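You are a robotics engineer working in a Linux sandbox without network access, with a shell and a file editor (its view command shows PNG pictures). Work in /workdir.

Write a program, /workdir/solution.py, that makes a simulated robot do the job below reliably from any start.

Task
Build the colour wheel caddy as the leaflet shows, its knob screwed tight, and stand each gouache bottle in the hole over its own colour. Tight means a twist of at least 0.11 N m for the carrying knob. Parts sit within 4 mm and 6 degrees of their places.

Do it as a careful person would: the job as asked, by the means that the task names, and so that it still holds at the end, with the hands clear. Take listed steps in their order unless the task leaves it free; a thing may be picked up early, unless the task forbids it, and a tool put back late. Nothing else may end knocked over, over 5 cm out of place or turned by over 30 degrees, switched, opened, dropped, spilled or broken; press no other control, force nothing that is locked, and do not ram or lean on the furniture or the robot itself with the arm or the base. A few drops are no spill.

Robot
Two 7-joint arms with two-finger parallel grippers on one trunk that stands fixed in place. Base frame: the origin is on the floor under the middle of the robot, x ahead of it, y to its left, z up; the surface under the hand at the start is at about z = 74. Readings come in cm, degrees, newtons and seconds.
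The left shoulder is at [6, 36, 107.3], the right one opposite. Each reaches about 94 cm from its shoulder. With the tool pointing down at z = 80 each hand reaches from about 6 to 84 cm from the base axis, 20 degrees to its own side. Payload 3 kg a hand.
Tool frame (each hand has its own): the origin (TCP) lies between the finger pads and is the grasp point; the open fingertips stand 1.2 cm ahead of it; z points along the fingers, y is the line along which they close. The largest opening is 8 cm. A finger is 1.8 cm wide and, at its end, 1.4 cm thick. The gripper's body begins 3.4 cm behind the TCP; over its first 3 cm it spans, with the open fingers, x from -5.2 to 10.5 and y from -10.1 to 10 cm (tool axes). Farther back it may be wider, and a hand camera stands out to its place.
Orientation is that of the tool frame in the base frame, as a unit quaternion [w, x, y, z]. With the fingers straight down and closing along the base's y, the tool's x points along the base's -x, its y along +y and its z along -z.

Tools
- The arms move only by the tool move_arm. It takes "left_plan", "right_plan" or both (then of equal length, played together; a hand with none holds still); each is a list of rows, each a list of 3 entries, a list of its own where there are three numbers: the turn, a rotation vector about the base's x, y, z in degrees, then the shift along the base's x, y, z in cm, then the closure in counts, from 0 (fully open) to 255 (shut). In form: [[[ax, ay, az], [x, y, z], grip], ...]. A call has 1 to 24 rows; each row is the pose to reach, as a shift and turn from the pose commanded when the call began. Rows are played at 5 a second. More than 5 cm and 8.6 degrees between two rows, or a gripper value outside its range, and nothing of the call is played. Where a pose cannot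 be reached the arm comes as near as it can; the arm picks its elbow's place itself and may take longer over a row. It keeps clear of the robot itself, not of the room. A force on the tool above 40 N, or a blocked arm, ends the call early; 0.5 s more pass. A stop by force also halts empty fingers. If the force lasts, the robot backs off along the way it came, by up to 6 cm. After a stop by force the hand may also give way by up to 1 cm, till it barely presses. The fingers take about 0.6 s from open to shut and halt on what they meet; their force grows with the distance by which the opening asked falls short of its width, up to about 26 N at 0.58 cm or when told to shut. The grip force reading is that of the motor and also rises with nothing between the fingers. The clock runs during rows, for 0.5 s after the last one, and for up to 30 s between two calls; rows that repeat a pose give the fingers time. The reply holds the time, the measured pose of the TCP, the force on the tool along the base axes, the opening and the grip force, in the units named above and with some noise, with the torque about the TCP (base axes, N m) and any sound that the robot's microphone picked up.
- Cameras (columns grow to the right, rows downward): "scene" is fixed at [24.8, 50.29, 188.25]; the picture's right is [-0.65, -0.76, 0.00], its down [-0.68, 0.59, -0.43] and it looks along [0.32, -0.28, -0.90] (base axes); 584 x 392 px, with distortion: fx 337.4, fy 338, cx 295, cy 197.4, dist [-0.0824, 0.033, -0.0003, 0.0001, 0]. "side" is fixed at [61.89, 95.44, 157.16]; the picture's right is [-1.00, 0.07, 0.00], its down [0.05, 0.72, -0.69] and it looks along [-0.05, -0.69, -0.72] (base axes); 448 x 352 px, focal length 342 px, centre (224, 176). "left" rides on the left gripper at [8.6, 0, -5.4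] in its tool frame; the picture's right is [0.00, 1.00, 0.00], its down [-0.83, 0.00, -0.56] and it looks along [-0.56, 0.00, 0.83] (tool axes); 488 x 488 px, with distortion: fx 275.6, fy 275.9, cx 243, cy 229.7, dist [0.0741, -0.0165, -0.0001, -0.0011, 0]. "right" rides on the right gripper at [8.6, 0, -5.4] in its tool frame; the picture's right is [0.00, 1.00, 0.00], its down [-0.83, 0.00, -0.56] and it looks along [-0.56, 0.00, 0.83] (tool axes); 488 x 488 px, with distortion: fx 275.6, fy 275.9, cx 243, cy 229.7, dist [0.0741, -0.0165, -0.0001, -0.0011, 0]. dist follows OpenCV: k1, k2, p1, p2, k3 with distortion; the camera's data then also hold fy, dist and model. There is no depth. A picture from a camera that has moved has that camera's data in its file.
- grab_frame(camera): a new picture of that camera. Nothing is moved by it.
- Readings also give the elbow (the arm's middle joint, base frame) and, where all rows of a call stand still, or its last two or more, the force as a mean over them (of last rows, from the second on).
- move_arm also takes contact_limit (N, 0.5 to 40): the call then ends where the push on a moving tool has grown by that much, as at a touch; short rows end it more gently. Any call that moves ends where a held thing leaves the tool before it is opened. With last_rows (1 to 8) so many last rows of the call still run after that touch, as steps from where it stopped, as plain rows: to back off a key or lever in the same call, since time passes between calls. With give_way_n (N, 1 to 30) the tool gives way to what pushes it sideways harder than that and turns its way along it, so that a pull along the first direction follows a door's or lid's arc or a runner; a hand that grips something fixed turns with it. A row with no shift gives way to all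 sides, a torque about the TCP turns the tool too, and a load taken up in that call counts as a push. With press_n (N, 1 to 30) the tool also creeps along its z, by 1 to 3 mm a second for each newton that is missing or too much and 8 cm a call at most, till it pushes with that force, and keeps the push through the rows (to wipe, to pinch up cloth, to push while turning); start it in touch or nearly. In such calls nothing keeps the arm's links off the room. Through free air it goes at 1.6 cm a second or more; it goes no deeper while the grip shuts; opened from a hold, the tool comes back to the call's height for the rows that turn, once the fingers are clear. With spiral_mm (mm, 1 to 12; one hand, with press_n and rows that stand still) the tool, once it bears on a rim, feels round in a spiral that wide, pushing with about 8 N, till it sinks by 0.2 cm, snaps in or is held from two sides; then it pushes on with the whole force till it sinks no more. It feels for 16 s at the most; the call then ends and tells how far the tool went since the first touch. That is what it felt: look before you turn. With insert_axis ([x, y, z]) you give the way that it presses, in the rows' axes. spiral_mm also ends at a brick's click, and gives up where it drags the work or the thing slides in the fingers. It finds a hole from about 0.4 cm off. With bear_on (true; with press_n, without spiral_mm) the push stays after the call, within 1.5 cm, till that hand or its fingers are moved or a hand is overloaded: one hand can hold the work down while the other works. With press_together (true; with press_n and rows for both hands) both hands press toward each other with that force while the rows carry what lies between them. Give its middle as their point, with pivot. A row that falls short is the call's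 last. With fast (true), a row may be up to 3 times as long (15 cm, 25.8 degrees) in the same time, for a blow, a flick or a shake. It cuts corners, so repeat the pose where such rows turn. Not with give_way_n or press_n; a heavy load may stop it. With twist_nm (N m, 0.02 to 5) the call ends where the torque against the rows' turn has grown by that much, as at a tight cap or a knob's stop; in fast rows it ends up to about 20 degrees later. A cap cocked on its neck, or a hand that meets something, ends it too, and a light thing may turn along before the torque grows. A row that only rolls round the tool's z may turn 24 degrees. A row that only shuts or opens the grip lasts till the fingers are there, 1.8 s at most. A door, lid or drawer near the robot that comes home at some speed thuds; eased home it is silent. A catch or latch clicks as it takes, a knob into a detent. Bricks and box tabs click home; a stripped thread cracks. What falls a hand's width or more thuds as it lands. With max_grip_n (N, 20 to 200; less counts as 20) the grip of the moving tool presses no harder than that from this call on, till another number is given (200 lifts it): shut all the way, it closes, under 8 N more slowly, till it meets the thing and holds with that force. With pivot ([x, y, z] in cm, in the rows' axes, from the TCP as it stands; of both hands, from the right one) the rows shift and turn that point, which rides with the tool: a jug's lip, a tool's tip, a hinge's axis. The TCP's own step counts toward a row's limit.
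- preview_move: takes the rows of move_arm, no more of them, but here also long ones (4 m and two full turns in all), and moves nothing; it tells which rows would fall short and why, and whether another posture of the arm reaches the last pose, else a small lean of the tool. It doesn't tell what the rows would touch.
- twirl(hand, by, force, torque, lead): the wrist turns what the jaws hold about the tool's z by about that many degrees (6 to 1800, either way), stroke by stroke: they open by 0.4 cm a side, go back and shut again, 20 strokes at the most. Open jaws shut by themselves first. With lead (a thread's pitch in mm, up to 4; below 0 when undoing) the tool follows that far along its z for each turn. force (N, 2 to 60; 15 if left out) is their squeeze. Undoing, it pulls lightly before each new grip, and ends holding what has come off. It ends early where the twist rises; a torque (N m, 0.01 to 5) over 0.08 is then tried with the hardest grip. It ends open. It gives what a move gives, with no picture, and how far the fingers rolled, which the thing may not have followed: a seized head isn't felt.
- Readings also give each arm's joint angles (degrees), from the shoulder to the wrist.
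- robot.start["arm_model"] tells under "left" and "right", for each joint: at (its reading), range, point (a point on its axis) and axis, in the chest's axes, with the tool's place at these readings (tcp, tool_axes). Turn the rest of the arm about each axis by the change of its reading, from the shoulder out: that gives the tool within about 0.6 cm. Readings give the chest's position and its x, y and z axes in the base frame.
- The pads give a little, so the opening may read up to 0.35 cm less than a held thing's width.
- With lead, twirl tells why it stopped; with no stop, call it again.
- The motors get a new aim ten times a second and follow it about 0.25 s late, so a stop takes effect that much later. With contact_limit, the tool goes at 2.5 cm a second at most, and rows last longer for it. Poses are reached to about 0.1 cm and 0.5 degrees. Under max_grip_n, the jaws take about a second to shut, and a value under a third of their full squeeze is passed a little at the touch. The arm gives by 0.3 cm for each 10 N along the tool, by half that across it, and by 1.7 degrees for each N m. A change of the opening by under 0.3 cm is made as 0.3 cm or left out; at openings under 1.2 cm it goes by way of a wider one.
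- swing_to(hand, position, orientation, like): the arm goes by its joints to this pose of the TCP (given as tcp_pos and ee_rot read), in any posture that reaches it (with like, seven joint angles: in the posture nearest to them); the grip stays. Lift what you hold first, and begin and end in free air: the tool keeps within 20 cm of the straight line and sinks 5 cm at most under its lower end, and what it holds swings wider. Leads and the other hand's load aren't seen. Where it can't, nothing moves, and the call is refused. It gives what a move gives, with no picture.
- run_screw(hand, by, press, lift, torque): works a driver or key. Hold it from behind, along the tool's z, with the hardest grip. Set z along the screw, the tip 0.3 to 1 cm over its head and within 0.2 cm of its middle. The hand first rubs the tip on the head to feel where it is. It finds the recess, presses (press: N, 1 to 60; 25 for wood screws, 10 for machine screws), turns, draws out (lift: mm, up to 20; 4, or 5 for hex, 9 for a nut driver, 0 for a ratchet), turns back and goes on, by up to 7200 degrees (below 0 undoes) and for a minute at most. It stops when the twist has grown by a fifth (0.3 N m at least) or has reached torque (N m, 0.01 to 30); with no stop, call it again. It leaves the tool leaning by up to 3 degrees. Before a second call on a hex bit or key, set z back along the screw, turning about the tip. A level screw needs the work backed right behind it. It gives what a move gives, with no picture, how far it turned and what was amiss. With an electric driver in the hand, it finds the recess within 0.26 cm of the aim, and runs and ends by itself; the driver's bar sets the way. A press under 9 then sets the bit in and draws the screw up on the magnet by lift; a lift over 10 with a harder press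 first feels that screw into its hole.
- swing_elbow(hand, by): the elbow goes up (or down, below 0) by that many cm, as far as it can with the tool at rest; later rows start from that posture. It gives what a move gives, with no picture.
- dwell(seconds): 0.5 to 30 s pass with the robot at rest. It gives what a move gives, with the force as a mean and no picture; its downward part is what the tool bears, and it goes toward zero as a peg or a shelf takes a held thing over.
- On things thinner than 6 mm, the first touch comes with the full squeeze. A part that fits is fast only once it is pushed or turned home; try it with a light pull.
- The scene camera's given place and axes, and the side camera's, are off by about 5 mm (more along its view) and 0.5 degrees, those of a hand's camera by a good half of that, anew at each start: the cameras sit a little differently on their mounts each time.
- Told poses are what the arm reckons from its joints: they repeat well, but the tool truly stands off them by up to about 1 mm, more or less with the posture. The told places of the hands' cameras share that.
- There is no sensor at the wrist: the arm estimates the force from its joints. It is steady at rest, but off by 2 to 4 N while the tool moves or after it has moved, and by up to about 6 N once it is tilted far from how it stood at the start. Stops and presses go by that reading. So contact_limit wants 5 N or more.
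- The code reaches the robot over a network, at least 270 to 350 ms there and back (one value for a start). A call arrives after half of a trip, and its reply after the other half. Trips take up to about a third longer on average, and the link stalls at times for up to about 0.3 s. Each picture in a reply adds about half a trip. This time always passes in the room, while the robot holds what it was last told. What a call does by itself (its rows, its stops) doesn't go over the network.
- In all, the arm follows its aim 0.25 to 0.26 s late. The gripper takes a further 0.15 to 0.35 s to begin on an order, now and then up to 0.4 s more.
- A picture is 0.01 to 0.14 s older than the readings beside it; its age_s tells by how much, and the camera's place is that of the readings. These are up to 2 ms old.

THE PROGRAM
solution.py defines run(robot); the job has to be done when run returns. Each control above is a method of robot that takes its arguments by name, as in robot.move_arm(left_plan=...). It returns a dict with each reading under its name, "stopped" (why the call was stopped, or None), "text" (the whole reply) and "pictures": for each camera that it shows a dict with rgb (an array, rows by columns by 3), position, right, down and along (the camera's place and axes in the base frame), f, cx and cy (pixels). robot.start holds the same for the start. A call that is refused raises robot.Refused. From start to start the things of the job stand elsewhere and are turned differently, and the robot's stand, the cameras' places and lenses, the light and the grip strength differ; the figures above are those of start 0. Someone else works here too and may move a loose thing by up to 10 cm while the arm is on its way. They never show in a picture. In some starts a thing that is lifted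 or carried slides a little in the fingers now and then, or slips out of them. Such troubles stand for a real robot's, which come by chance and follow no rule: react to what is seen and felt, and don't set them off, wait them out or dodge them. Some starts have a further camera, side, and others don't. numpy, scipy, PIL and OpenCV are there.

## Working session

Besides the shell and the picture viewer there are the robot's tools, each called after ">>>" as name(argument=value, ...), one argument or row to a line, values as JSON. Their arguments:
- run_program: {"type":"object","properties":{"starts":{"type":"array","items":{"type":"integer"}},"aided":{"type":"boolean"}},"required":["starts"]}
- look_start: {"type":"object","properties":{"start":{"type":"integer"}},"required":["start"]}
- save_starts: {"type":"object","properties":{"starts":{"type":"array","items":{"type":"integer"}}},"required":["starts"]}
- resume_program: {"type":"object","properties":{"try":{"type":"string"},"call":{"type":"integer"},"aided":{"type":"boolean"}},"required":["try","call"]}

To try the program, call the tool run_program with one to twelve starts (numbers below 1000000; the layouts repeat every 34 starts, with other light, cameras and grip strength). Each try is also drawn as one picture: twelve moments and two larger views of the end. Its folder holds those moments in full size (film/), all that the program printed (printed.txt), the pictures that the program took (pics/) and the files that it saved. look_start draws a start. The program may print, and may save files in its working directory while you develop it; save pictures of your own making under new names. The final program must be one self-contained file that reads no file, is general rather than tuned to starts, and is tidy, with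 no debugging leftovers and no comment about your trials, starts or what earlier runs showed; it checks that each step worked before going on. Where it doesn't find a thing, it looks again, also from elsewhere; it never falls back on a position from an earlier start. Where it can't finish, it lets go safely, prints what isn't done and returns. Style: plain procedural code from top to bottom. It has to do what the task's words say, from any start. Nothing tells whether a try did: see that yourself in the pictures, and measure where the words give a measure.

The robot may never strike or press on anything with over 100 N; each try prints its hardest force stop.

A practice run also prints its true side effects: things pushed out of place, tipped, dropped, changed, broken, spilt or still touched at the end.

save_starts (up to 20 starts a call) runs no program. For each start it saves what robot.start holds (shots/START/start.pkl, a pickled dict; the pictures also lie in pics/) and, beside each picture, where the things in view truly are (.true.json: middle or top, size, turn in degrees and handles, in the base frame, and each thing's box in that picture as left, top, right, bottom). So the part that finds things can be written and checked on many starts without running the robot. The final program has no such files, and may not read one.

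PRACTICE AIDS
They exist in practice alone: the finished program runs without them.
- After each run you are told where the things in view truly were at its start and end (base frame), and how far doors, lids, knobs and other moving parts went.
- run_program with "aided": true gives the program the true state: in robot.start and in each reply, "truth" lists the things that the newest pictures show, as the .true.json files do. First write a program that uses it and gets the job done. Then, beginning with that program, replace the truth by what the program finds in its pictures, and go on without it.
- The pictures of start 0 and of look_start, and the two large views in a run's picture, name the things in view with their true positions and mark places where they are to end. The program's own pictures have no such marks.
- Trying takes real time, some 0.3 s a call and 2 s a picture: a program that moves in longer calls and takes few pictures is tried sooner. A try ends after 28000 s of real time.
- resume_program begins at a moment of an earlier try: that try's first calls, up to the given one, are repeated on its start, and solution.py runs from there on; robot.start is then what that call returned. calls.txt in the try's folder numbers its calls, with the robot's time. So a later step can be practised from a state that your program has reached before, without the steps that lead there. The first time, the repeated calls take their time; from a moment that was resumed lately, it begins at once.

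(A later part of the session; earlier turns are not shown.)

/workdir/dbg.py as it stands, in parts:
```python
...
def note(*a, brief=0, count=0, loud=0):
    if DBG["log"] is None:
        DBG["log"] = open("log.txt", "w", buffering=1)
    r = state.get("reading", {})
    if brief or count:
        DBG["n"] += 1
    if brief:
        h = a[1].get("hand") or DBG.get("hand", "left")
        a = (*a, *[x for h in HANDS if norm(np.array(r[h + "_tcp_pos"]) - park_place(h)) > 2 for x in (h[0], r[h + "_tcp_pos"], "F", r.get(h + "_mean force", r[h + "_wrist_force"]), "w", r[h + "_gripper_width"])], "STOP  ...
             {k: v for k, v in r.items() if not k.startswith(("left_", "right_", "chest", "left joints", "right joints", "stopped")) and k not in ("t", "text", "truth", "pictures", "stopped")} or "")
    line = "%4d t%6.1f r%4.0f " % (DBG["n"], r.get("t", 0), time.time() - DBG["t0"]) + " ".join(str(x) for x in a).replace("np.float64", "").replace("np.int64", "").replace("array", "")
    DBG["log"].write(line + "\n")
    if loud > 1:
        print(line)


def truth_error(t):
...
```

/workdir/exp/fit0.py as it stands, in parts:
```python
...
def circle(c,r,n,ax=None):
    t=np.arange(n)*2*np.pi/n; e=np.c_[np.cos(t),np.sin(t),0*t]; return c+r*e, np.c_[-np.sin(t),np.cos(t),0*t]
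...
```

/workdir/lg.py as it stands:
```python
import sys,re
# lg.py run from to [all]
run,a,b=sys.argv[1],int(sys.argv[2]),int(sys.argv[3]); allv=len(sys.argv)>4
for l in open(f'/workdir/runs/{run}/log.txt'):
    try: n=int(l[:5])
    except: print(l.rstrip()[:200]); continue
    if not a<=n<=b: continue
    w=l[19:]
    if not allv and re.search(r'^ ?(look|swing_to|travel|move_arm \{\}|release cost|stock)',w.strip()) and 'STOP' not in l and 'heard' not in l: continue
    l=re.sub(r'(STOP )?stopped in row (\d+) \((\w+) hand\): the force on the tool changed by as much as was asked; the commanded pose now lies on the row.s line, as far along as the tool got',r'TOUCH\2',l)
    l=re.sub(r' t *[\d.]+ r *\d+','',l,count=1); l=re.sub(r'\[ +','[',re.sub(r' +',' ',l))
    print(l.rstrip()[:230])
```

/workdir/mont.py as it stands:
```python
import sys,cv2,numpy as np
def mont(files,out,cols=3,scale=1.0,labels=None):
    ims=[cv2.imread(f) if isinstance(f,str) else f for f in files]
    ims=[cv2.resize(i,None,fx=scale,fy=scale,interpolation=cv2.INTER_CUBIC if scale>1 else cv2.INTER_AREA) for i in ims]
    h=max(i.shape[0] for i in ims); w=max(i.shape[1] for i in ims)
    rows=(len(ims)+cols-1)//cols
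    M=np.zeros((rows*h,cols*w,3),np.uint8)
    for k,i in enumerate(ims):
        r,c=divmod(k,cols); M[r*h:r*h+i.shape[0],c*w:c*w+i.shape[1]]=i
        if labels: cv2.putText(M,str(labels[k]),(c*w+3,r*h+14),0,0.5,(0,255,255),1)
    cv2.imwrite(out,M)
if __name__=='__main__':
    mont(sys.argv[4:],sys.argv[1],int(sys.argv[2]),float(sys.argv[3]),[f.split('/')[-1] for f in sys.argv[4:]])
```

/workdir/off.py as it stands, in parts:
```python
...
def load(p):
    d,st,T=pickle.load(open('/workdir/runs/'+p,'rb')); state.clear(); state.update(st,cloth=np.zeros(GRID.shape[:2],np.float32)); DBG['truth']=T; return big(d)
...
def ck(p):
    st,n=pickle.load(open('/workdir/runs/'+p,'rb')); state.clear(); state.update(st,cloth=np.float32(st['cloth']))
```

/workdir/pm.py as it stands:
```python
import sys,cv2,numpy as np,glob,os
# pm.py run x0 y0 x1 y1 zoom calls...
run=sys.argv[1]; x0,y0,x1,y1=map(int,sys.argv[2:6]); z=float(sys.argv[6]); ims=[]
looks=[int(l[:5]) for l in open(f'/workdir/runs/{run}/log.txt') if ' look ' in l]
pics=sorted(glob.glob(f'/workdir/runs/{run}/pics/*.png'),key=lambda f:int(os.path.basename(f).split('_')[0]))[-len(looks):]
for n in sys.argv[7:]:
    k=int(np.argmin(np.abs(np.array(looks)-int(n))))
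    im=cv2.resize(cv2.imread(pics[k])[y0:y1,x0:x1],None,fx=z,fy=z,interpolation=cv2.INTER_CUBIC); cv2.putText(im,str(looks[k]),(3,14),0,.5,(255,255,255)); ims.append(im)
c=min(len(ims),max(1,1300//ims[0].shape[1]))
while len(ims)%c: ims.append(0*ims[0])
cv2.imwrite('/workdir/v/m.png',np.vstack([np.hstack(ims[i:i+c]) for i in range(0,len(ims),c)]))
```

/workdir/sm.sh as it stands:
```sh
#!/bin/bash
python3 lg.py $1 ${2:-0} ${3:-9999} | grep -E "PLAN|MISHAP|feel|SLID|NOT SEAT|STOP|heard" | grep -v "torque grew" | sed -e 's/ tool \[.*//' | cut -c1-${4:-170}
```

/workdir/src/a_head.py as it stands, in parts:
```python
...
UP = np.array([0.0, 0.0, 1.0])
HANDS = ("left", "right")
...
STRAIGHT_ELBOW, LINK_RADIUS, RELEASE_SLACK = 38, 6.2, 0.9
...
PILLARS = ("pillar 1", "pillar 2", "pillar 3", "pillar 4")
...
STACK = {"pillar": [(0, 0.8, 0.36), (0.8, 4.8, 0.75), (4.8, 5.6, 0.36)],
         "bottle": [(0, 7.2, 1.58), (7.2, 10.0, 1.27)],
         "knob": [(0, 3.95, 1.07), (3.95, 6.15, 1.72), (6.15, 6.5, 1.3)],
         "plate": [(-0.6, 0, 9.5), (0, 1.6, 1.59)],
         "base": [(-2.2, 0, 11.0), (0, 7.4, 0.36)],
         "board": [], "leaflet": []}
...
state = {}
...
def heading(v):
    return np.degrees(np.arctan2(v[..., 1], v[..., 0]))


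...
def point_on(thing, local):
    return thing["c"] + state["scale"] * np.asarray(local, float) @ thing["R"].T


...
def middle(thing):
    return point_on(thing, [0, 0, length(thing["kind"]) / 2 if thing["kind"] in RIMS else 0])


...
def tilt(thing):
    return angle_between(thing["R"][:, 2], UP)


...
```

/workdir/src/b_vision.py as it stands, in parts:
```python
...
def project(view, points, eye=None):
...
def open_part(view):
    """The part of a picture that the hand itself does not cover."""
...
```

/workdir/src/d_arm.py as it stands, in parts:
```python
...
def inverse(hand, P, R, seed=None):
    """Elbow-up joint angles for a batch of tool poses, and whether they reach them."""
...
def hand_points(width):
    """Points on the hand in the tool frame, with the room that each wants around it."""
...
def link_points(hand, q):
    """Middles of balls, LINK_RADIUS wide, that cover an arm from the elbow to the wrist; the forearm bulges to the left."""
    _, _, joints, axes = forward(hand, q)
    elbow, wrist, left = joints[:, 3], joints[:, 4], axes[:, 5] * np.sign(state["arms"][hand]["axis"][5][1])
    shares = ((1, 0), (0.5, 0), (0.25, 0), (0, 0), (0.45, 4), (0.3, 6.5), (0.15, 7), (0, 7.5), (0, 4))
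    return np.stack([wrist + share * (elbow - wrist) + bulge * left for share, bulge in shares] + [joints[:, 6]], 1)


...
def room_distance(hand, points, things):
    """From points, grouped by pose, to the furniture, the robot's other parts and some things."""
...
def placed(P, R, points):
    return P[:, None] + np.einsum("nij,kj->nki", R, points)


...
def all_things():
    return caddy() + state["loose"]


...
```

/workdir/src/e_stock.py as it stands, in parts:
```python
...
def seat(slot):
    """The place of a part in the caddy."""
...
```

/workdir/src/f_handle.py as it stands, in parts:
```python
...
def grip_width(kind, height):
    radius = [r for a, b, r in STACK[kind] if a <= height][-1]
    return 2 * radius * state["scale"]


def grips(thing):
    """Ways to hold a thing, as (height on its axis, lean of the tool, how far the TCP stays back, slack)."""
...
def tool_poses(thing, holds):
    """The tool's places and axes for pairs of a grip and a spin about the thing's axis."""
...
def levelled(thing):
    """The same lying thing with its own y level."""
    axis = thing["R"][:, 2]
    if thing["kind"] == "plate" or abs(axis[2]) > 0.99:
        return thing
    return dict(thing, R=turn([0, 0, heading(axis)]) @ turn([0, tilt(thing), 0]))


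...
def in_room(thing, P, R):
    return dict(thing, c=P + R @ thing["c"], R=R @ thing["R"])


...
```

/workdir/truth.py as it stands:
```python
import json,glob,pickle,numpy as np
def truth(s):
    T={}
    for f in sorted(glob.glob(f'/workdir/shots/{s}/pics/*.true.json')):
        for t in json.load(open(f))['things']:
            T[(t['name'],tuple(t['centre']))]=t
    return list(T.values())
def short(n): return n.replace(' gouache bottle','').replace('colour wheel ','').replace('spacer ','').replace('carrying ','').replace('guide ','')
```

```bash
cd /workdir && ls runs/025_start33/c_* runs/025_start10/c_* runs/025_start8/c_*| tr '\n' ' ' | sed 's/runs.025_//g'; cat > why.py <<'E'
from off import *
import collections
def why(hand,thing,holds,things,rise):
    P,R=tool_poses(thing,holds); out=collections.Counter(); rows=[]
    for k,(g,s) in enumerate(holds):
        if not((R[k,2,2]<-.2)&(abs(R[k,2,1])<.55)): continue
        pts,room=hand_points(grip_width(thing['kind'],g[0])+g[3])
        cl=room_distance(hand,placed(P[k:k+1],R[k:k+1],pts),things)[0]-room
        rows.append((k,cl.min(),pts[cl.argmin()]))
    ks=[r[0] for r in rows]
    q,re=inverse(hand,P[ks],R[ks]); q2,re2=inverse(hand,P[ks]+rise*UP,R[ks],q)
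    li=room_distance(hand,link_points(hand,q),things)-LINK_RADIUS
    res=[]
    for i,(k,c,p) in enumerate(rows):
        out[('hand' if c<0 else '')+(' reach' if not re[i] else ' rise' if not re2[i] else '')+(' link' if li[i].min()<0 and re[i] else '')]+=1
        res.append(dict(hold=holds[k],clear=round(c,2),pt=p,reach=re[i],rise=re2[i],link=round(li[i].min(),2),lk=li[i].argmin(),q=q[i].round(),q2=q2[i].round()))
    print(hand,dict(out)); return res
E
cat > t18.py <<'E'
from why import *
for c in ('025_start33/c_0166.pkl','025_start10/c_0258.pkl'):
    ck(c); print(state['built'],state['leaflet']['c'],heading(state['leaflet']['R'][:,0]))
    slot=[s for s in PILLARS if s not in state['built']][0]; g=seat(slot); print(g['c'])
    holds=[((h,l,0,.9),s) for h in (4.2,4.5) for l in (0,10,-10,20,-20,30,-30,42,-42) for s in range(0,360,15)]
    for things in (all_things(),[t for t in all_things() if t['kind']!='pillar']):
      for hand in HANDS:
        r=why(hand,g,holds,things,14)
        for x in sorted([x for x in r if x['reach']],key=lambda x:-min(x['clear'],x['link']))[:2]: print('   ',x)
E
python3 t18.py | sed 's/np.float64//g;s/np.int64//g;s/array//g;s/np\.//g' | cut -c1-230
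```

```text
start10/c_0078.pkl start10/c_0108.pkl start10/c_0138.pkl start10/c_0151.pkl start10/c_0155.pkl start10/c_0178.pkl start10/c_0184.pkl start10/c_0217.pkl start10/c_0224.pkl start10/c_0251.pkl start10/c_0258.pkl start10/c_0272.pkl start10/c_0286.pkl start10/c_0300.pkl start33/c_0076.pkl start33/c_0106.pkl start33/c_0136.pkl start33/c_0166.pkl start33/c_0192.pkl start33/c_0219.pkl start33/c_0246.pkl start33/c_0273.pkl start33/c_0300.pkl start33/c_0327.pkl start33/c_0343.pkl start8/c_0074.pkl start8/c_0103.pkl start8/c_0133.pkl start8/c_0163.pkl start8/c_0195.pkl start8/c_0203.pkl start8/c_0232.pkl start8/c_0264.pkl start8/c_0295.pkl start8/c_0355.pkl start8/c_0373.pkl start8/c_0385.pkl start8/c_0400.pkl start8/c_0430.pkl start8/c_0469.pkl start8/c_0495.pkl start8/c_0527.pkl start8/c_0534.pkl start8/c_0542.pkl start8/c_0556.pkl start8/c_0564.pkl start8/c_0571.pkl start8/c_0586.pkl start8/c_0600.pkl ['pillar 4', 'pillar 1', 'pillar 3'] [93.02  2.53 74.46] -1.937777712770455
[81.98  7.69 76.38]
left {'hand reach': 180, 'hand': 75, ' reach': 106, 'hand link': 67, 'hand rise link': 4}
    {'hold': ((4.2, 30, 0, 0.9), 45), 'clear': (-0.1), 'pt': ([ 1.  , -3.05, -1.1 ]), 'reach': True_, 'rise': True_, 'link': (1.24), 'lk': (9), 'q': ([ 26.,  69.,  -0.,  52., -35.,  56., -86.]), 'q2': ([ 26.,  55.,   0.,  56., -32
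    {'hold': ((4.2, -30, 0, 0.9), 225), 'clear': (-0.1), 'pt': ([-1.  ,  3.05, -1.1 ]), 'reach': True_, 'rise': True_, 'link': (1.24), 'lk': (9), 'q': ([ 26.,  69.,  -0.,  52., -35.,  56.,  94.]), 'q2': ([ 26.,  55.,   0.,  56., -
right {'hand reach': 300, ' reach': 106, 'hand': 22, 'hand link': 4}
    {'hold': ((4.2, -30, 0, 0.9), 225), 'clear': (-0.1), 'pt': ([-1.  ,  3.05, -1.1 ]), 'reach': True_, 'rise': True_, 'link': (1.24), 'lk': (9), 'q': ([ 29.,  78.,   0.,  41.,  17.,  34., -32.]), 'q2': ([ 29.,  61.,  -0.,  52.,  
    {'hold': ((4.5, -30, 0, 0.9), 225), 'clear': (-0.1), 'pt': ([-1.  ,  3.05, -1.1 ]), 'reach': True_, 'rise': True_, 'link': (1.43), 'lk': (9), 'q': ([ 29.,  77.,   0.,  41.,  17.,  34., -32.]), 'q2': ([ 29.,  60.,  -0.,  52.,  
left {'hand reach': 180, 'hand': 75, ' reach': 106, 'hand link': 67, 'hand rise link': 4}
    {'hold': ((4.2, 30, 0, 0.9), 45), 'clear': (-0.1), 'pt': ([ 1.  , -3.05, -1.1 ]), 'reach': True_, 'rise': True_, 'link': (1.24), 'lk': (9), 'q': ([ 26.,  69.,  -0.,  52., -35.,  56., -86.]), 'q2': ([ 26.,  55.,   0.,  56., -32
    {'hold': ((4.2, -30, 0, 0.9), 225), 'clear': (-0.1), 'pt': ([-1.  ,  3.05, -1.1 ]), 'reach': True_, 'rise': True_, 'link': (1.24), 'lk': (9), 'q': ([ 26.,  69.,  -0.,  52., -35.,  56.,  94.]), 'q2': ([ 26.,  55.,   0.,  56., -
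right {'hand reach': 300, ' reach': 106, 'hand': 22, 'hand link': 4}
    {'hold': ((4.2, -30, 0, 0.9), 225), 'clear': (-0.1), 'pt': ([-1.  ,  3.05, -1.1 ]), 'reach': True_, 'rise': True_, 'link': (1.24), 'lk': (9), 'q': ([ 29.,  78.,   0.,  41.,  17.,  34., -32.]), 'q2': ([ 29.,  61.,  -0.,  52.,  
    {'hold': ((4.5, -30, 0, 0.9), 225), 'clear': (-0.1), 'pt': ([-1.  ,  3.05, -1.1 ]), 'reach': True_, 'rise': True_, 'link': (1.43), 'lk': (9), 'q': ([ 29.,  77.,   0.,  41.,  17.,  34., -32.]), 'q2': ([ 29.,  60.,  -0.,  52.,  
['pillar 2', 'pillar 3', 'pillar 1'] [91.39 12.78 73.15] 1.577618570632008
[78.51  9.07 75.17]
left {'hand': 160, 'hand reach': 85, ' reach': 93, 'hand link': 71, '': 19, 'hand rise link': 4}
    {'hold': ((4.5, 20, 0, 0.9), 270), 'clear': (0.67), 'pt': ([ 0.9 , -2.57,  1.08]), 'reach': True_, 'rise': True_, 'link': (2.05), 'lk': (9), 'q': ([ 25.,  70.,  -0.,  47., -21.,  70., -66.]), 'q2': ([ 25.,  58.,   0.,  48., -1
    {'hold': ((4.2, 20, 0, 0.9), 270), 'clear': (0.64), 'pt': ([ 3. , -1.7, -3.9]), 'reach': True_, 'rise': True_, 'link': (1.85), 'lk': (9), 'q': ([ 25.,  70.,  -0.,  47., -21.,  69., -66.]), 'q2': ([ 25.,  58.,   0.,  49., -20.,
right {'hand reach': 266, ' reach': 108, 'hand': 44, 'hand link': 10, '': 2, ' link': 2}
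    {'hold': ((4.2, -30, 0, 0.9), 60), 'clear': (0.02), 'pt': ([-0.9 ,  2.67,  0.  ]), 'reach': True_, 'rise': True_, 'link': (1.73), 'lk': (9), 'q': ([ 31.,  70.,   1.,  57.,  21.,  26., -37.]), 'q2': ([ 31.,  54.,  -0.,  65.,  1
    {'hold': ((4.5, -30, 0, 0.9), 60), 'clear': (0.02), 'pt': ([-0.9 ,  2.67,  0.  ]), 'reach': True_, 'rise': True_, 'link': (1.9), 'lk': (9), 'q': ([ 31.,  70.,   1.,  57.,  21.,  26., -37.]), 'q2': ([ 31.,  54.,  -0.,  65.,  18
left {'hand': 160, 'hand reach': 85, ' reach': 93, 'hand link': 71, '': 19, 'hand rise link': 4}
    {'hold': ((4.5, 20, 0, 0.9), 270), 'clear': (0.67), 'pt': ([ 0.9 , -2.57,  1.08]), 'reach': True_, 'rise': True_, 'link': (2.05), 'lk': (9), 'q': ([ 25.,  70.,  -0.,  47., -21.,  70., -66.]), 'q2': ([ 25.,  58.,   0.,  48., -1
    {'hold': ((4.2, 20, 0, 0.9), 270), 'clear': (0.64), 'pt': ([ 3. , -1.7, -3.9]), 'reach': True_, 'rise': True_, 'link': (1.85), 'lk': (9), 'q': ([ 25.,  70.,  -0.,  47., -21.,  69., -66.]), 'q2': ([ 25.,  58.,   0.,  49., -20.,
right {'hand reach': 266, ' reach': 108, 'hand': 44, 'hand link': 10, '': 2, ' link': 2}
    {'hold': ((4.2, -30, 0, 0.9), 60), 'clear': (0.02), 'pt': ([-0.9 ,  2.67,  0.  ]), 'reach': True_, 'rise': True_, 'link': (1.73), 'lk': (9), 'q': ([ 31.,  70.,   1.,  57.,  21.,  26., -37.]), 'q2': ([ 31.,  54.,  -0.,  65.,  1
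    {'hold': ((4.5, -30, 0, 0.9), 60), 'clear': (0.02), 'pt': ([-0.9 ,  2.67,  0.  ]), 'reach': True_, 'rise': True_, 'link': (1.9), 'lk': (9), 'q': ([ 31.,  70.,   1.,  57.,  21.,  26., -37.]), 'q2': ([ 31.,  54.,  -0.,  65.,  18
```

```bash
cd /workdir && ./sm.sh 025_start8 340 600 170 | grep -v feel; cat > t18.py <<'E'
from why import *
ck('025_start8/c_0534.pkl'); print(state['built'],state['leaflet']['c'],heading(state['leaflet']['R'][:,0]),state['desk ends'])
for t in state['loose']: print(t['kind'],t.get('paint'),middle(t),'tilt %.0f head %.0f'%(tilt(t),heading(t['R'][:,2])),t.get('covered'),t.get('inspected'))
for p in ('orange','green'):
    g=levelled([t for t in state['loose'] if t.get('paint')==p][0]); rest=[t for t in all_things() if t.get('paint')!=p]
    holds=[(gr,s) for gr in grips(g)+([(h,l,0,.9) for h in (9,9.55) for l in (52,-52,62,-62,72,-72)] if p=='orange' else []) for s in range(0,360,15)]
    for hand in HANDS:
        r=why(hand,g,holds,rest,8)
        for x in sorted([x for x in r if x['reach']],key=lambda x:-min(x['clear'],x['link']))[:3]: print('   ',x)
E
python3 t18.py | sed 's/np.float64//g;s/np.int64//g;s/array//g;s/np\.//g' | cut -c1-200; python3 -c "
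import cv2
im=cv2.imread('/workdir/runs/025_start8/film.png'); print(im.shape)"; ls runs/025_start8/film
```

```text
 373 PLAN bottle yellow [86.24 -29.49 79.08] tilt 0 right ((9.0, -10, 0, 1.8), (30)) cost 1.9 yellow [70.3 -1.18 75.48] 0.0
 385 move_arm {} r [86.33, -29.43, 88.77] F [-1.6, -0.9, 0.4] w 0.0 STOP stopped in row 2 (right hand): the held thing left the tool; the commanded pose is now the measur
 385 MISHAP the right hand was stopped in row 2 (right hand): the held thing left the tool; the commanded pose is now the measured one at call 385
 400 PLAN bottle red [80.97 -23.08 79. ] tilt 0 right ((9.0, -20, 0, 1.8), (0)) cost 1.3 red [65.27 6.56 75.46] 0.0
 445 PLAN bottle yellow [78.58 -36.45 75.48] tilt 99 right ((2.6, -52, 0.5, 2.0), (0)) cost 15.4 None [41.24 0. 75.1 ] 90.0
 461 hold bottle SLID 2.56 [-1.3 0.06 -0.06] turn [0.13 17.85 -0.24] score 0.81/0.56 gain 0.68/-0.35 w 0.00 TRUE[yellow e[-0.04 0.04 0.61] tilt 89.6/96]
 469 PLAN bottle yellow [46.01 -0.07 75.44] tilt 90 right ((5.9, 68, 0.5, 2.0), (180)) cost 6.0 None [42. 0. 73.59] 0.0
 495 PLAN bottle yellow [41.9 0.07 78.17] tilt 0 right ((9.0, -20, 0, 1.8), (45)) cost 1.1 yellow [70.24 -1.05 75.49] 0.0
 527 PLAN draw aside bottle green [-4. 0. 0.] right 26.00834213199645 ((4.5, 90, (2.623242627966208), (-2.4057951372227744)), 210)
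 549 PLAN draw aside bottle green [-4. 0. 0.] right 18.735525061603525 ((4.5, 90, (2.3854430029355917), (-1.2931148862572412)), 210)
 571 PLAN draw aside bottle green [-4. 0. 0.] left inf ((2.6, 90, (2.3854430029355917), (-1.2931148862572412)), 0)
 571 MISHAP there is no way to bring the bottle to its place at call 571
 586 PLAN draw aside bottle green [-4. 0. 0.] left inf ((2.6, 90, (2.3854430029355917), (-1.2931148862572412)), 0)
 586 MISHAP there is no way to bring the bottle to its place at call 586
 600 PLAN draw aside bottle green [-4. 0. 0.] left inf ((2.6, 90, (2.3854430029355917), (-1.2931148862572412)), 0)
 600 MISHAP there is no way to bring the bottle to its place at call 600
['pillar 1', 'pillar 4', 'pillar 3', 'pillar 2', 'plate', 'knob', 'red', 'yellow'] [96.58  1.15 73.59] -5.061802156581387 [(-65.25), (61.25)]
bottle blue [ 74.42 -16.77  79.05] tilt 0 head 0 None None
bottle pink [ 69.44 -30.53  79.08] tilt 0 head 0 None None
bottle purple [ 68.97 -18.07  79.07] tilt 0 head 0 None None
bottle teal [ 80.7  -29.35  79.04] tilt 0 head 0 None None
bottle orange [91.24  5.37 79.07] tilt 0 head 0 None None
bottle green [ 89.67 -42.81  75.1 ] tilt 90 head -106 False False
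left {' reach': 551, 'hand reach': 590, '': 3, ' link': 5, 'hand link': 2, 'hand': 1}
    {'hold': ((9.55, 52, 0, 0.9), 165), 'clear': (2.99), 'pt': ([-5.2,  1.7, -6. ]), 'reach': True_, 'rise': True_, 'link': (1.02), 'lk': (3), 'q': ([  20.,   81.,   -4.,   43.,  -15.,    5., -159.]),
    {'hold': ((9, 52, 0, 0.9), 165), 'clear': (2.67), 'pt': ([-5.2,  1.7, -6. ]), 'reach': True_, 'rise': True_, 'link': (0.92), 'lk': (3), 'q': ([  20.,   82.,   -4.,   41.,  -16.,    5., -159.]), 'q
    {'hold': ((9, -52, 0, 0.9), 345), 'clear': (0.14), 'pt': ([10.5, -1.7, -8. ]), 'reach': True_, 'rise': True_, 'link': (0.92), 'lk': (3), 'q': ([ 20.,  82.,  -4.,  41., -16.,   5.,  21.]), 'q2': ([
right {' reach': 559, 'hand reach': 593}
left {'hand reach': 1280, ' reach': 160}
right {'hand reach': 1032, 'hand': 212, ' reach': 158, 'hand link': 36, '': 2}
    {'hold': ((8.8, 90, 0.5, 0.9), 195), 'clear': (0.05), 'pt': ([-0.9 ,  3.06,  1.08]), 'reach': True_, 'rise': True_, 'link': (2.8), 'lk': (0), 'q': ([ -7.,  75.,  -0.,  47.,  -4.,  42., -78.]), 'q2
    {'hold': ((8.8, -90, 0.5, 0.9), 15), 'clear': (0.05), 'pt': ([ 0.9 , -3.06,  1.08]), 'reach': True_, 'rise': True_, 'link': (2.8), 'lk': (0), 'q': ([ -7.,  75.,  -0.,  47.,  -4.,  42., 102.]), 'q2
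    {'hold': ((5.9, 90, 0.5, 0.9), 195), 'clear': (-0.02), 'pt': ([-0.9 ,  3.35,  1.08]), 'reach': True_, 'rise': True_, 'link': (2.8), 'lk': (0), 'q': ([ -5.,  78.,  -0.,  42.,  -4.,  45., -76.]), 'q
(1000, 1280, 3)
00_0s.png
01_41s.png
02_83s.png
03_134s.png
04_196s.png
05_270s.png
06_384s.png
07_530s.png
08_731s.png
09_857s.png
10_1002s.png
11_1158s.png
```

```bash
cd /workdir && python3 lg.py 025_start10 155 260 all | grep -E "pillar scores|stock pillar|follow pillar|touch down|MISHAP" | cut -c1-190 | head -24; python3 pm.py 025_start10 120 230 370 450 1.7 146 148 151 155 158 160
```

```text
 155 MISHAP the pillar has shifted too far in the fingers at call 155
 178 follow pillar None [62.65 26.85 76.52] moved [-0.07 -0. -0.02] tilt 0.0 score 0.64 TRUE[spacer e[0.05 0.05 0.02] tilt 0.0/0]
 178 pillar scores [(([81., 17.]), 87, (0.37)), (([77., 18.]), 89, (0.33)), (([81., 14.]), 89, (0.33)), (([76., 16.]), 0, (0.32)), (([79., 16.]), 0, (0.29)), (([80., 13.]), 0, (0.22)), (([75
 178 stock pillar None 0 [62.65 26.85 76.52] tilt 0 score 0.64 TRUE[spacer e[0.05 0.05 0.02] tilt 0.0/0]
 178 stock pillar None 0 [80.78 17.14 76.01] tilt 87 score 0.37 TRUE[spacer e[6.08 2.84 -1.79] tilt 87.3/0]
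 184 follow pillar None [79.7 17.86 75.85] moved [-1.09 0.71 -0.17] tilt 89.1 score 0.23 TRUE[spacer e[5. 3.56 -1.95] tilt 89.1/0]
 184 pillar scores [(([102., 36.]), 0, (0.42)), (([103., 39.]), 92, (0.41)), (([65., 26.]), 0, (0.33)), (([83., -6.]), 0, (0.29)), (([83., 21.]), 0, (0.15)), (([83., -3.]), 0, (0.15)), (([85
 184 stock pillar None 0 [62.65 26.85 76.52] tilt 0 score 0.64 TRUE[spacer e[0.05 0.05 0.02] tilt 0.0/0]
 184 stock pillar None 0 [101.5 35.52 75.91] tilt 0 score 0.42 TRUE[spacer e[26.8 21.22 -1.89] tilt 0.0/0]
 187 follow pillar None [62.67 26.85 76.56] moved [0.02 0. 0.05] tilt 0.0 score 0.73 TRUE[spacer e[0.07 0.05 0.06] tilt 0.0/0]
 189 follow pillar None [62.69 26.85 76.55] moved [0.02 -0. -0.01] tilt 0.0 score 0.73 TRUE[spacer e[0.09 0.05 0.05] tilt 0.0/0]
 224 follow pillar None [101.44 35.47 75.72] moved [-0.06 -0.05 -0.2 ] tilt 0.0 score 0.16 TRUE[spacer e[22.24 21.87 -2.08] tilt 0.0/0]
 224 pillar scores [(([86., 46.]), 95, (0.19)), (([87., 32.]), 91, (0.15)), (([80., 40.]), 90, (0.15)), (([85., 22.]), 89, (0.13)), (([84., 25.]), 0, (0.13)), (([83., 45.]), 91, (0.12)), (([
 251 pillar scores [(([76., 13.]), 92, (0.42)), (([81., 14.]), 87, (0.41)), (([73., 15.]), 0, (0.37)), (([77., 17.]), 91, (0.37)), (([73., 9.]), 0, (0.34)), (([85., 15.]), 90, (0.32)), (([78
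 251 stock pillar None 0 [76.32 13.3 76.74] tilt 92 score 0.42 TRUE[spacer e[1.62 -1. -1.06] tilt 92.1/0]
 258 follow pillar None [76.25 13.93 75.47] moved [-0.08 0.62 -1.26] tilt 93.1 score 0.79 TRUE[spacer e[1.55 -0.37 -2.33] tilt 93.1/0]
 258 MISHAP there is no way to bring the pillar to its place at call 258
```

View /workdir/v/m.png

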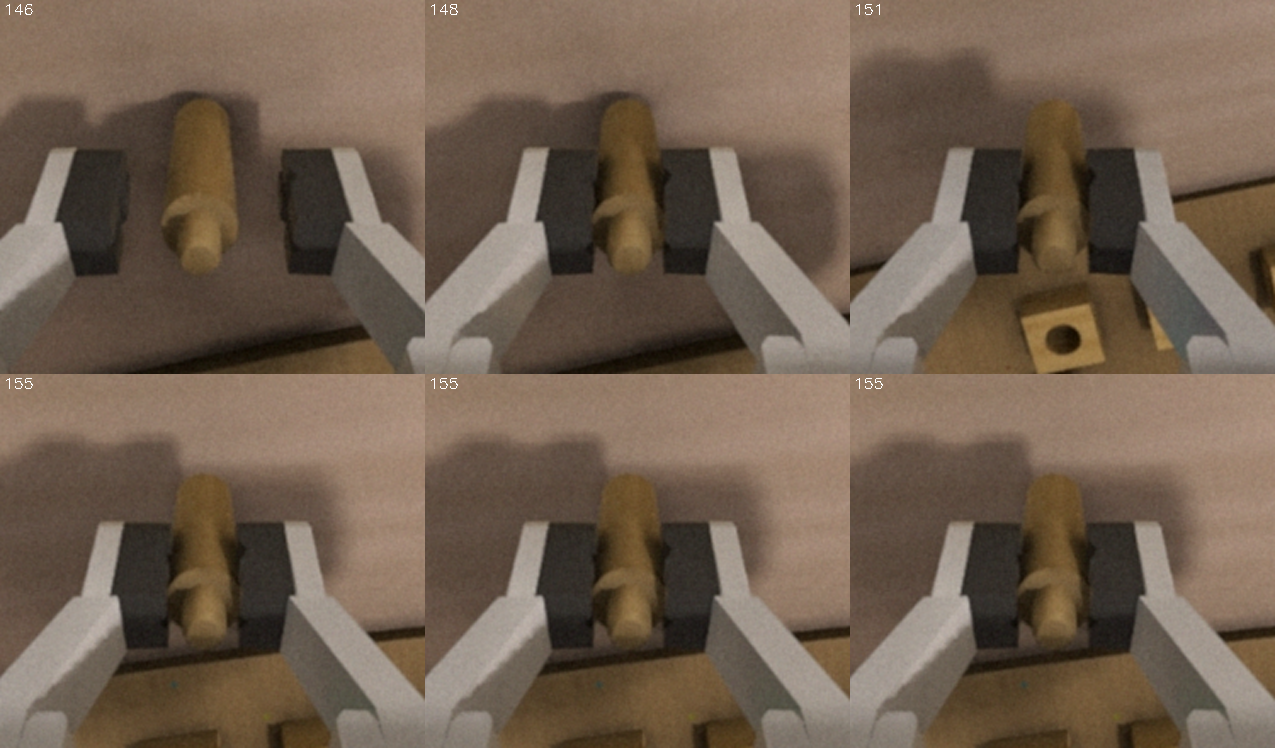

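```bash
cd /workdir && cat > t17.py <<'E'
from off import *
import off,os
def sameness(thing,a,b):
    v=dict(a,P=np.zeros(3),R=np.eye(3)); mask=np.zeros(a['image'].shape[:2],np.uint8)
    for lo,hi,r in STACK[thing['kind']][-1:] if thing['kind']=='plate' else STACK[thing['kind']]:
        rims=np.concatenate([circle([0,0,z],r,16)[0] for z in (lo,hi)])
        cv2.fillConvexPoly(mask,cv2.convexHull(project(v,point_on(thing,rims)).astype(np.int32)),1)
    mask=cv2.erode(mask*(open_part(a)>0),np.ones((9,9)))>0
    f=[(cv2.GaussianBlur(x,(0,0),1.2)-cv2.GaussianBlur(x,(0,0),2.4))[mask].ravel() for x in (np.log(10+a['image']),np.log(10+b['image']))]
    return mask.sum(),np.corrcoef(*f)[0,1]
for f in sorted(glob.glob('runs/02[345]_*/d_hold*.pkl')):
    run=f.split('/')[1]; n=int(f[-8:-4])
    view,held,before,found=load(f[5:])[:4]
    L=open(f'/workdir/runs/{run}/log.txt').readlines()
    looks=[int(l[:5]) for l in L if ' look ' in l]
    pics=sorted(glob.glob(f'/workdir/runs/{run}/pics/*.png'),key=lambda f:int(os.path.basename(f).split('_')[0]))[-len(looks):]
    k=looks.index(n)
    oldv=dict(view,image=cv2.GaussianBlur(cv2.imread(pics[k-1])[:,:,::-1].astype(np.float32),(0,0),.7))
    print(run[2:],n,held['kind'],'%d %.2f'%sameness(before,view,oldv),truth_error(in_room(held, view["P"], view["R"]))[5:])
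E
python3 t17.py
```

```text
3_start0 290 knob 7546 0.87 carrying e[-0.1   0.06  0.12] tilt 78.4/80]
3_start0 484 bottle 6321 0.98 red e[-0.02 -0.   -0.11] tilt 0.1/0]
3_start0 491 bottle 6151 0.99 red e[ 0.02  0.15 -0.07] tilt 0.5/1]
3_start0 693 bottle 40296 0.99 pink e[ 0.05 -0.02 -0.13] tilt 90.0/88]
3_start11 482 bottle 9076 0.97 green e[-0.03 -0.01  0.  ] tilt 0.2/0]
3_start11 559 bottle 12339 0.97 red e[ 0.24 -0.1   0.16] tilt 89.7/92]
3_start11 643 bottle 7827 0.93 teal e[ 0.09 -0.09  0.16] tilt 0.1/0]
3_start16 258 knob 6869 0.82 carrying e[0.04 0.15 0.12] tilt 79.9/80]
3_start19 319 knob 6982 0.69 carrying e[-0.12 -0.12  0.11] tilt 78.4/80]
3_start19 643 bottle 7236 0.96 green e[-0.13  0.07 -0.08] tilt 0.4/0]
3_start26 329 knob 10500 0.95 carrying e[-0.04  0.   -0.02] tilt 0.3/1]
3_start26 496 bottle 23839 0.49 red e[-0.    0.08  0.15] tilt 90.3/94]
3_start26 584 bottle 9815 0.07 purple e[0.1  0.06 1.88] tilt 0.1/0]
3_start26 596 bottle 9500 0.58 purple e[0.21 0.31 1.69] tilt 0.2/2]
3_start26 598 bottle 9563 0.70 purple e[0.12 0.29 1.75] tilt 0.6/3]
3_start28 288 plate 5926 -0.02 guide e[ 0.03 -0.06  0.45] tilt 0.4/0]
3_start28 435 bottle 8512 0.95 orange e[ 0.04 -0.02  0.  ] tilt 0.4/0]
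3_start28 462 bottle 11188 0.99 red e[ 0.07 -0.04  0.06] tilt 0.5/0]
3_start28 497 bottle 7449 0.94 yellow e[0.09 0.04 0.03] tilt 0.3/0]
4_start28 562 bottle 9517 0.97 pink e[ 0.01  0.19 -0.08] tilt 90.0/90]
5_start1 223 plate 6339 -0.07 guide e[-0.08  0.09  0.37] tilt 0.2/1]
5_start1 325 knob 9971 0.06 carrying e[ 0.02 -0.2   0.9 ] tilt 0.2/0]
5_start10 151 pillar 1747 0.80 spacer e[ 0.05  0.02 -0.01] tilt 0.0/1]
5_start10 155 pillar 2521 0.01 spacer e[0.01 0.04 2.38] tilt 0.2/1]
5_start26 232 plate 5161 -0.03 guide e[ 0.02 -0.03  0.55] tilt 0.4/0]
5_start26 916 bottle 6678 0.04 teal e[-0.12 -0.01  0.59] tilt 0.2/1]
5_start4 629 bottle 9938 0.97 red e[ 0.22  0.02 -0.15] tilt 85.4/90]
5_start8 461 bottle 10698 0.54 yellow e[-0.04  0.04  0.61] tilt 89.6/96]
5_start9 103 pillar 644 -0.09 spacer e[0.03 0.13 0.16] tilt 0.2/0]
5_start9 338 pillar 3008 0.17 spacer e[-0.09  0.07  0.14] tilt 0.2/0]
```

```bash
cd /workdir && python3 lg.py 025_start9 170 480 all | grep -E "PLAN|MISHAP|feel|hold pillar|at grip|touch down|stock pillar|pillar scores" | sed -e 's/ tool \[.*\] \[/ F[/' -e 's/ turn .*w / /' | cut -c1-150 | awk '/feel/{n++; if(n>7)next} {print}' | head -52; python3 lg.py 025_start19 160 174 all | grep -E "feel|seated|hold" | cut -c1-200
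```

```text
 170 feel [-0.02 -0.06 0. ] at [-0.01 -0.12 0.69] F[-0.3, -4.1, -0.4]
 174 feel [0.06 0.04 0. ] at [0.06 0.05 0.8 ] F[-0.6, -4.1, 0.0]
 178 feel [-0.08 0. 0. ] at [-0.09 -0.11 0.79] F[0.0, -5.0, 0.4]
 182 feel [-0.02 0.08 0. ] at [-0.06 0.07 0.79] F[-0.4, -3.9, -0.7]
 186 feel [0. -0.02 0. ] at [0.45 -0.36 0.42] F[-1.5, -3.3, -1.2]
 190 hold pillar 0.06 [-0.05 0.01 0.01] -0.02 TRUE[spacer e[-0.02 0.05 0.05] tilt 0.0/3]
 193 hold pillar 0.06 [-0.05 0. 0.01] -0.02 TRUE[spacer e[-0.04 0.06 0.09] tilt 0.1/3]
 198 feel [0. 0. 0.] at [0.5 -0.36 0.45] F[-3.2, -1.5, -1.6]
 201 feel [0.02 0.02 0. ] at [0.09 0.01 0.79] F[-1.7, -4.5, 2.4]
 232 MISHAP the pillar does not go in at call 232
 236 hold pillar 0.04 [0. 0. -0.02] -0.02 TRUE[spacer e[-0.07 -0.03 0.04] tilt 0.5/3]
 238 hold pillar 0.04 [0. 0. -0.02] -0.02 TRUE[spacer e[-0.09 -0.02 0.07] tilt 0.4/3]
 241 touch down [0.03 -0.02 0.21]
 261 stock pillar None 0 [58.11 46.73 77.27] tilt 0 score 0.80 TRUE[spacer e[-0.09 -0.07 -0.03] tilt 0.0/0]
 261 stock pillar None 0 [47.98 -4.35 77.32] tilt 0 score 0.75 TRUE[spacer e[-0.02 0.05 0.02] tilt 0.0/0]
 261 stock pillar None 0 [65.33 30.89 77.87] tilt 0 score 0.82 TRUE[spacer e[-0.07 -0.01 -0.03] tilt 0.0/0]
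 261 stock pillar None 0 [41.87 3.91 76.79] tilt 0 score 0.63 TRUE[spacer e[-0.13 -0.09 -0.51] tilt 0.0/0]
 261 PLAN pillar None [41.87 3.91 76.79] tilt 0 left ((4.5, 30, 0, 1.8), (315)) cost 1.3 pillar 4 [69.78 2.91 76.51] 0.0
 268 at grip [-0.02 0.02 0.12] 0.65 TRUE[spacer e[-0. -0.02 0.03] tilt 0.0/0] tcp err [0.04 -0.05 0.04]
 273 hold pillar 0.05 [-0.03 -0.01 0.02] 0.00 TRUE[spacer e[-0.05 -0.03 0.01] tilt 0.4/0]
 277 hold pillar 0.03 [0.02 0. -0.01] 0.00 TRUE[spacer e[0.03 0.01 0.07] tilt 0.1/0]
 280 hold pillar 0.02 [0.01 -0.01 -0.01] 0.00 TRUE[spacer e[0.04 -0. 0.02] tilt 0.3/0]
 291 PLAN pillar None [58.11 46.73 77.27] tilt 0 left ((4.5, 30, 0, 1.8), (15)) cost 1.5 pillar 3 [65.65 4.97 76.53] 0.0
 299 at grip [0.02 0.01 -0.08] 0.67 TRUE[spacer e[-0.04 -0.03 0.1 ] tilt 0.0/0] tcp err [-0.06 0. 0.03]
 304 hold pillar 0.03 [0.01 0.03 0. ] 0.00 TRUE[spacer e[-0.03 0.03 0.08] tilt 0.2/0]
 308 hold pillar 0.04 [-0. 0.03 0. ] -0.02 TRUE[spacer e[0.03 -0.04 0.06] tilt 0.4/1]
 311 hold pillar 0.02 [-0.01 0.02 0. ] -0.02 TRUE[spacer e[-0.02 -0.03 0.12] tilt 0.2/0]
 321 PLAN pillar None [48.02 -4.37 77.29] tilt 0 left ((4.5, -30, 0, 1.8), (285)) cost 1.3 pillar 2 [67.69 9.13 76.52] 0.0
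 329 at grip [-0. 0.04 0.03] 0.62 TRUE[spacer e[-0.04 0.08 0.02] tilt 0.0/0] tcp err [0.01 -0.06 0.05]
 334 hold pillar 0.02 [-0.01 -0.01 0.01] 0.00 TRUE[spacer e[-0.06 0.03 -0.02] tilt 0.3/0]
 338 hold pillar SLID 0.18 [-0.01 -0.01 0.16] 0.00 TRUE[spacer e[-0.09 0.07 0.14] tilt 0.2/0]
 341 hold pillar 0.04 [0.02 -0.01 -0.02] 0.00 TRUE[spacer e[0.02 -0.01 0.05] tilt 0.3/1]
 351 PLAN pillar None [65.33 30.89 77.87] tilt 0 left ((4.5, -30, 0, 1.8), (330)) cost 1.5 pillar 1 [71.86 7.06 76.5 ] 0.0
 359 at grip [-0. -0.01 -0. ] 0.68 TRUE[spacer e[-0.04 -0.01 -0.04] tilt 0.0/0] tcp err [0.01 0.01 -0.08]
 364 hold pillar 0.05 [-0.02 -0. 0.01] 0.00 TRUE[spacer e[-0.04 -0.02 0.01] tilt 0.2/1]
 365 MISHAP the left hand was stopped in row 2 (left hand): the held thing left the tool; the commanded pose is now the measured one at call 365
 380 pillar scores [(([65., 6.]), 0, (0.37)), (([72., 11.]), 91, (0.31)), (([74., 9.]), 89, (0.31)), (([75., 11.]), 94, (0.27)), (([70., 12.]), 0, (0.
 380 stock pillar None 0 [65.38 6.38 80.13] tilt 0 score 0.37 TRUE[spacer e[-0.32 1.38 0.93] tilt 0.0/0]
 386 pillar scores [(([85., -0.]), 93, (0.34)), (([67., 25.]), 0, (0.29)), (([69., 23.]), 0, (0.25)), (([63., 26.]), 0, (0.24)), (([79., -18.]), 0, (0
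 415 pillar scores [(([67., 8.]), 0, (0.41)), (([70., 10.]), 97, (0.4)), (([69., 2.]), 0, (0.38)), (([73., 8.]), 90, (0.38)), (([70., 14.]), 88, (0.37
 415 stock pillar None 0 [66.94 7.88 80.12] tilt 0 score 0.41 TRUE[spacer e[-0.76 -1.32 0.92] tilt 0.0/0]
 421 pillar scores [(([64., 29.]), 92, (0.39)), (([65., 34.]), 89, (0.37)), (([62., 26.]), 0, (0.35)), (([59., 21.]), 88, (0.33)), (([62., 22.]), 0, (
 421 stock pillar None 0 [64.37 29.33 75.8 ] tilt 92 score 0.39 TRUE[spacer e[-2.13 -4.27 -0.1 ] tilt 92.5/90]
 428 pillar scores [(([67., 33.]), 96, (0.37)), (([65., 28.]), 91, (0.26)), (([64., 38.]), 0, (0.23)), (([63., 35.]), 0, (0.22)), (([61., 27.]), 0, (0
 428 stock pillar None 0 [67.4 33.1 75.76] tilt 96 score 0.37 TRUE[spacer e[0.9 -0.5 -0.14] tilt 95.7/90]
 434 pillar scores [(([65., 32.]), 89, (0.37)), (([65., 28.]), 92, (0.32)), (([86., 28.]), 89, (0.31)), (([63., 24.]), 0, (0.27)), (([66., 31.]), 0, (
 434 stock pillar None 0 [65.13 32.47 75.71] tilt 89 score 0.37 TRUE[spacer e[-1.37 -1.13 -0.19] tilt 88.8/90]
 440 pillar scores [(([65., 27.]), 95, (0.28)), (([62., 24.]), 0, (0.26)), (([62., 39.]), 0, (0.22)), (([64., 22.]), 88, (0.2)), (([79., 39.]), 89, (0
 477 pillar scores [(([73., 9.]), 96, (0.35)), (([68., 3.]), 0, (0.35)), (([64., 5.]), 0, (0.34)), (([71., 11.]), 98, (0.33)), (([66., 10.]), 0, (0.33
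 477 pillar scores [(([26., -4.]), 0, (0.34)), (([74., -40.]), 88, (0.27)), (([59., 22.]), 0, (0.26)), (([54., -14.]), 87, (0.26)), (([56., 4.]), 88, 
 162 hold pillar 0.06 [0.04 0.01 -0.03] turn [-0.11 -0.02 -0.06] score 0.70/0.73 gain 0.04/-0.00 w -0.02 TRUE[spacer e[0.01 0.04 0.08] tilt 0.3/1]
 167 feel [0. 0. 0.] at [-0.02 0.04 0.06] tool [-0.03 -0.02] [-2.6, 0.1, -0.3]
 173 seated? pillar 1 [-0. 0.1 0.49] tilt 1.5 score 0.71 118 TRUE[spacer e[-0.04 0.08 0.47] tilt 1.5/0]
```

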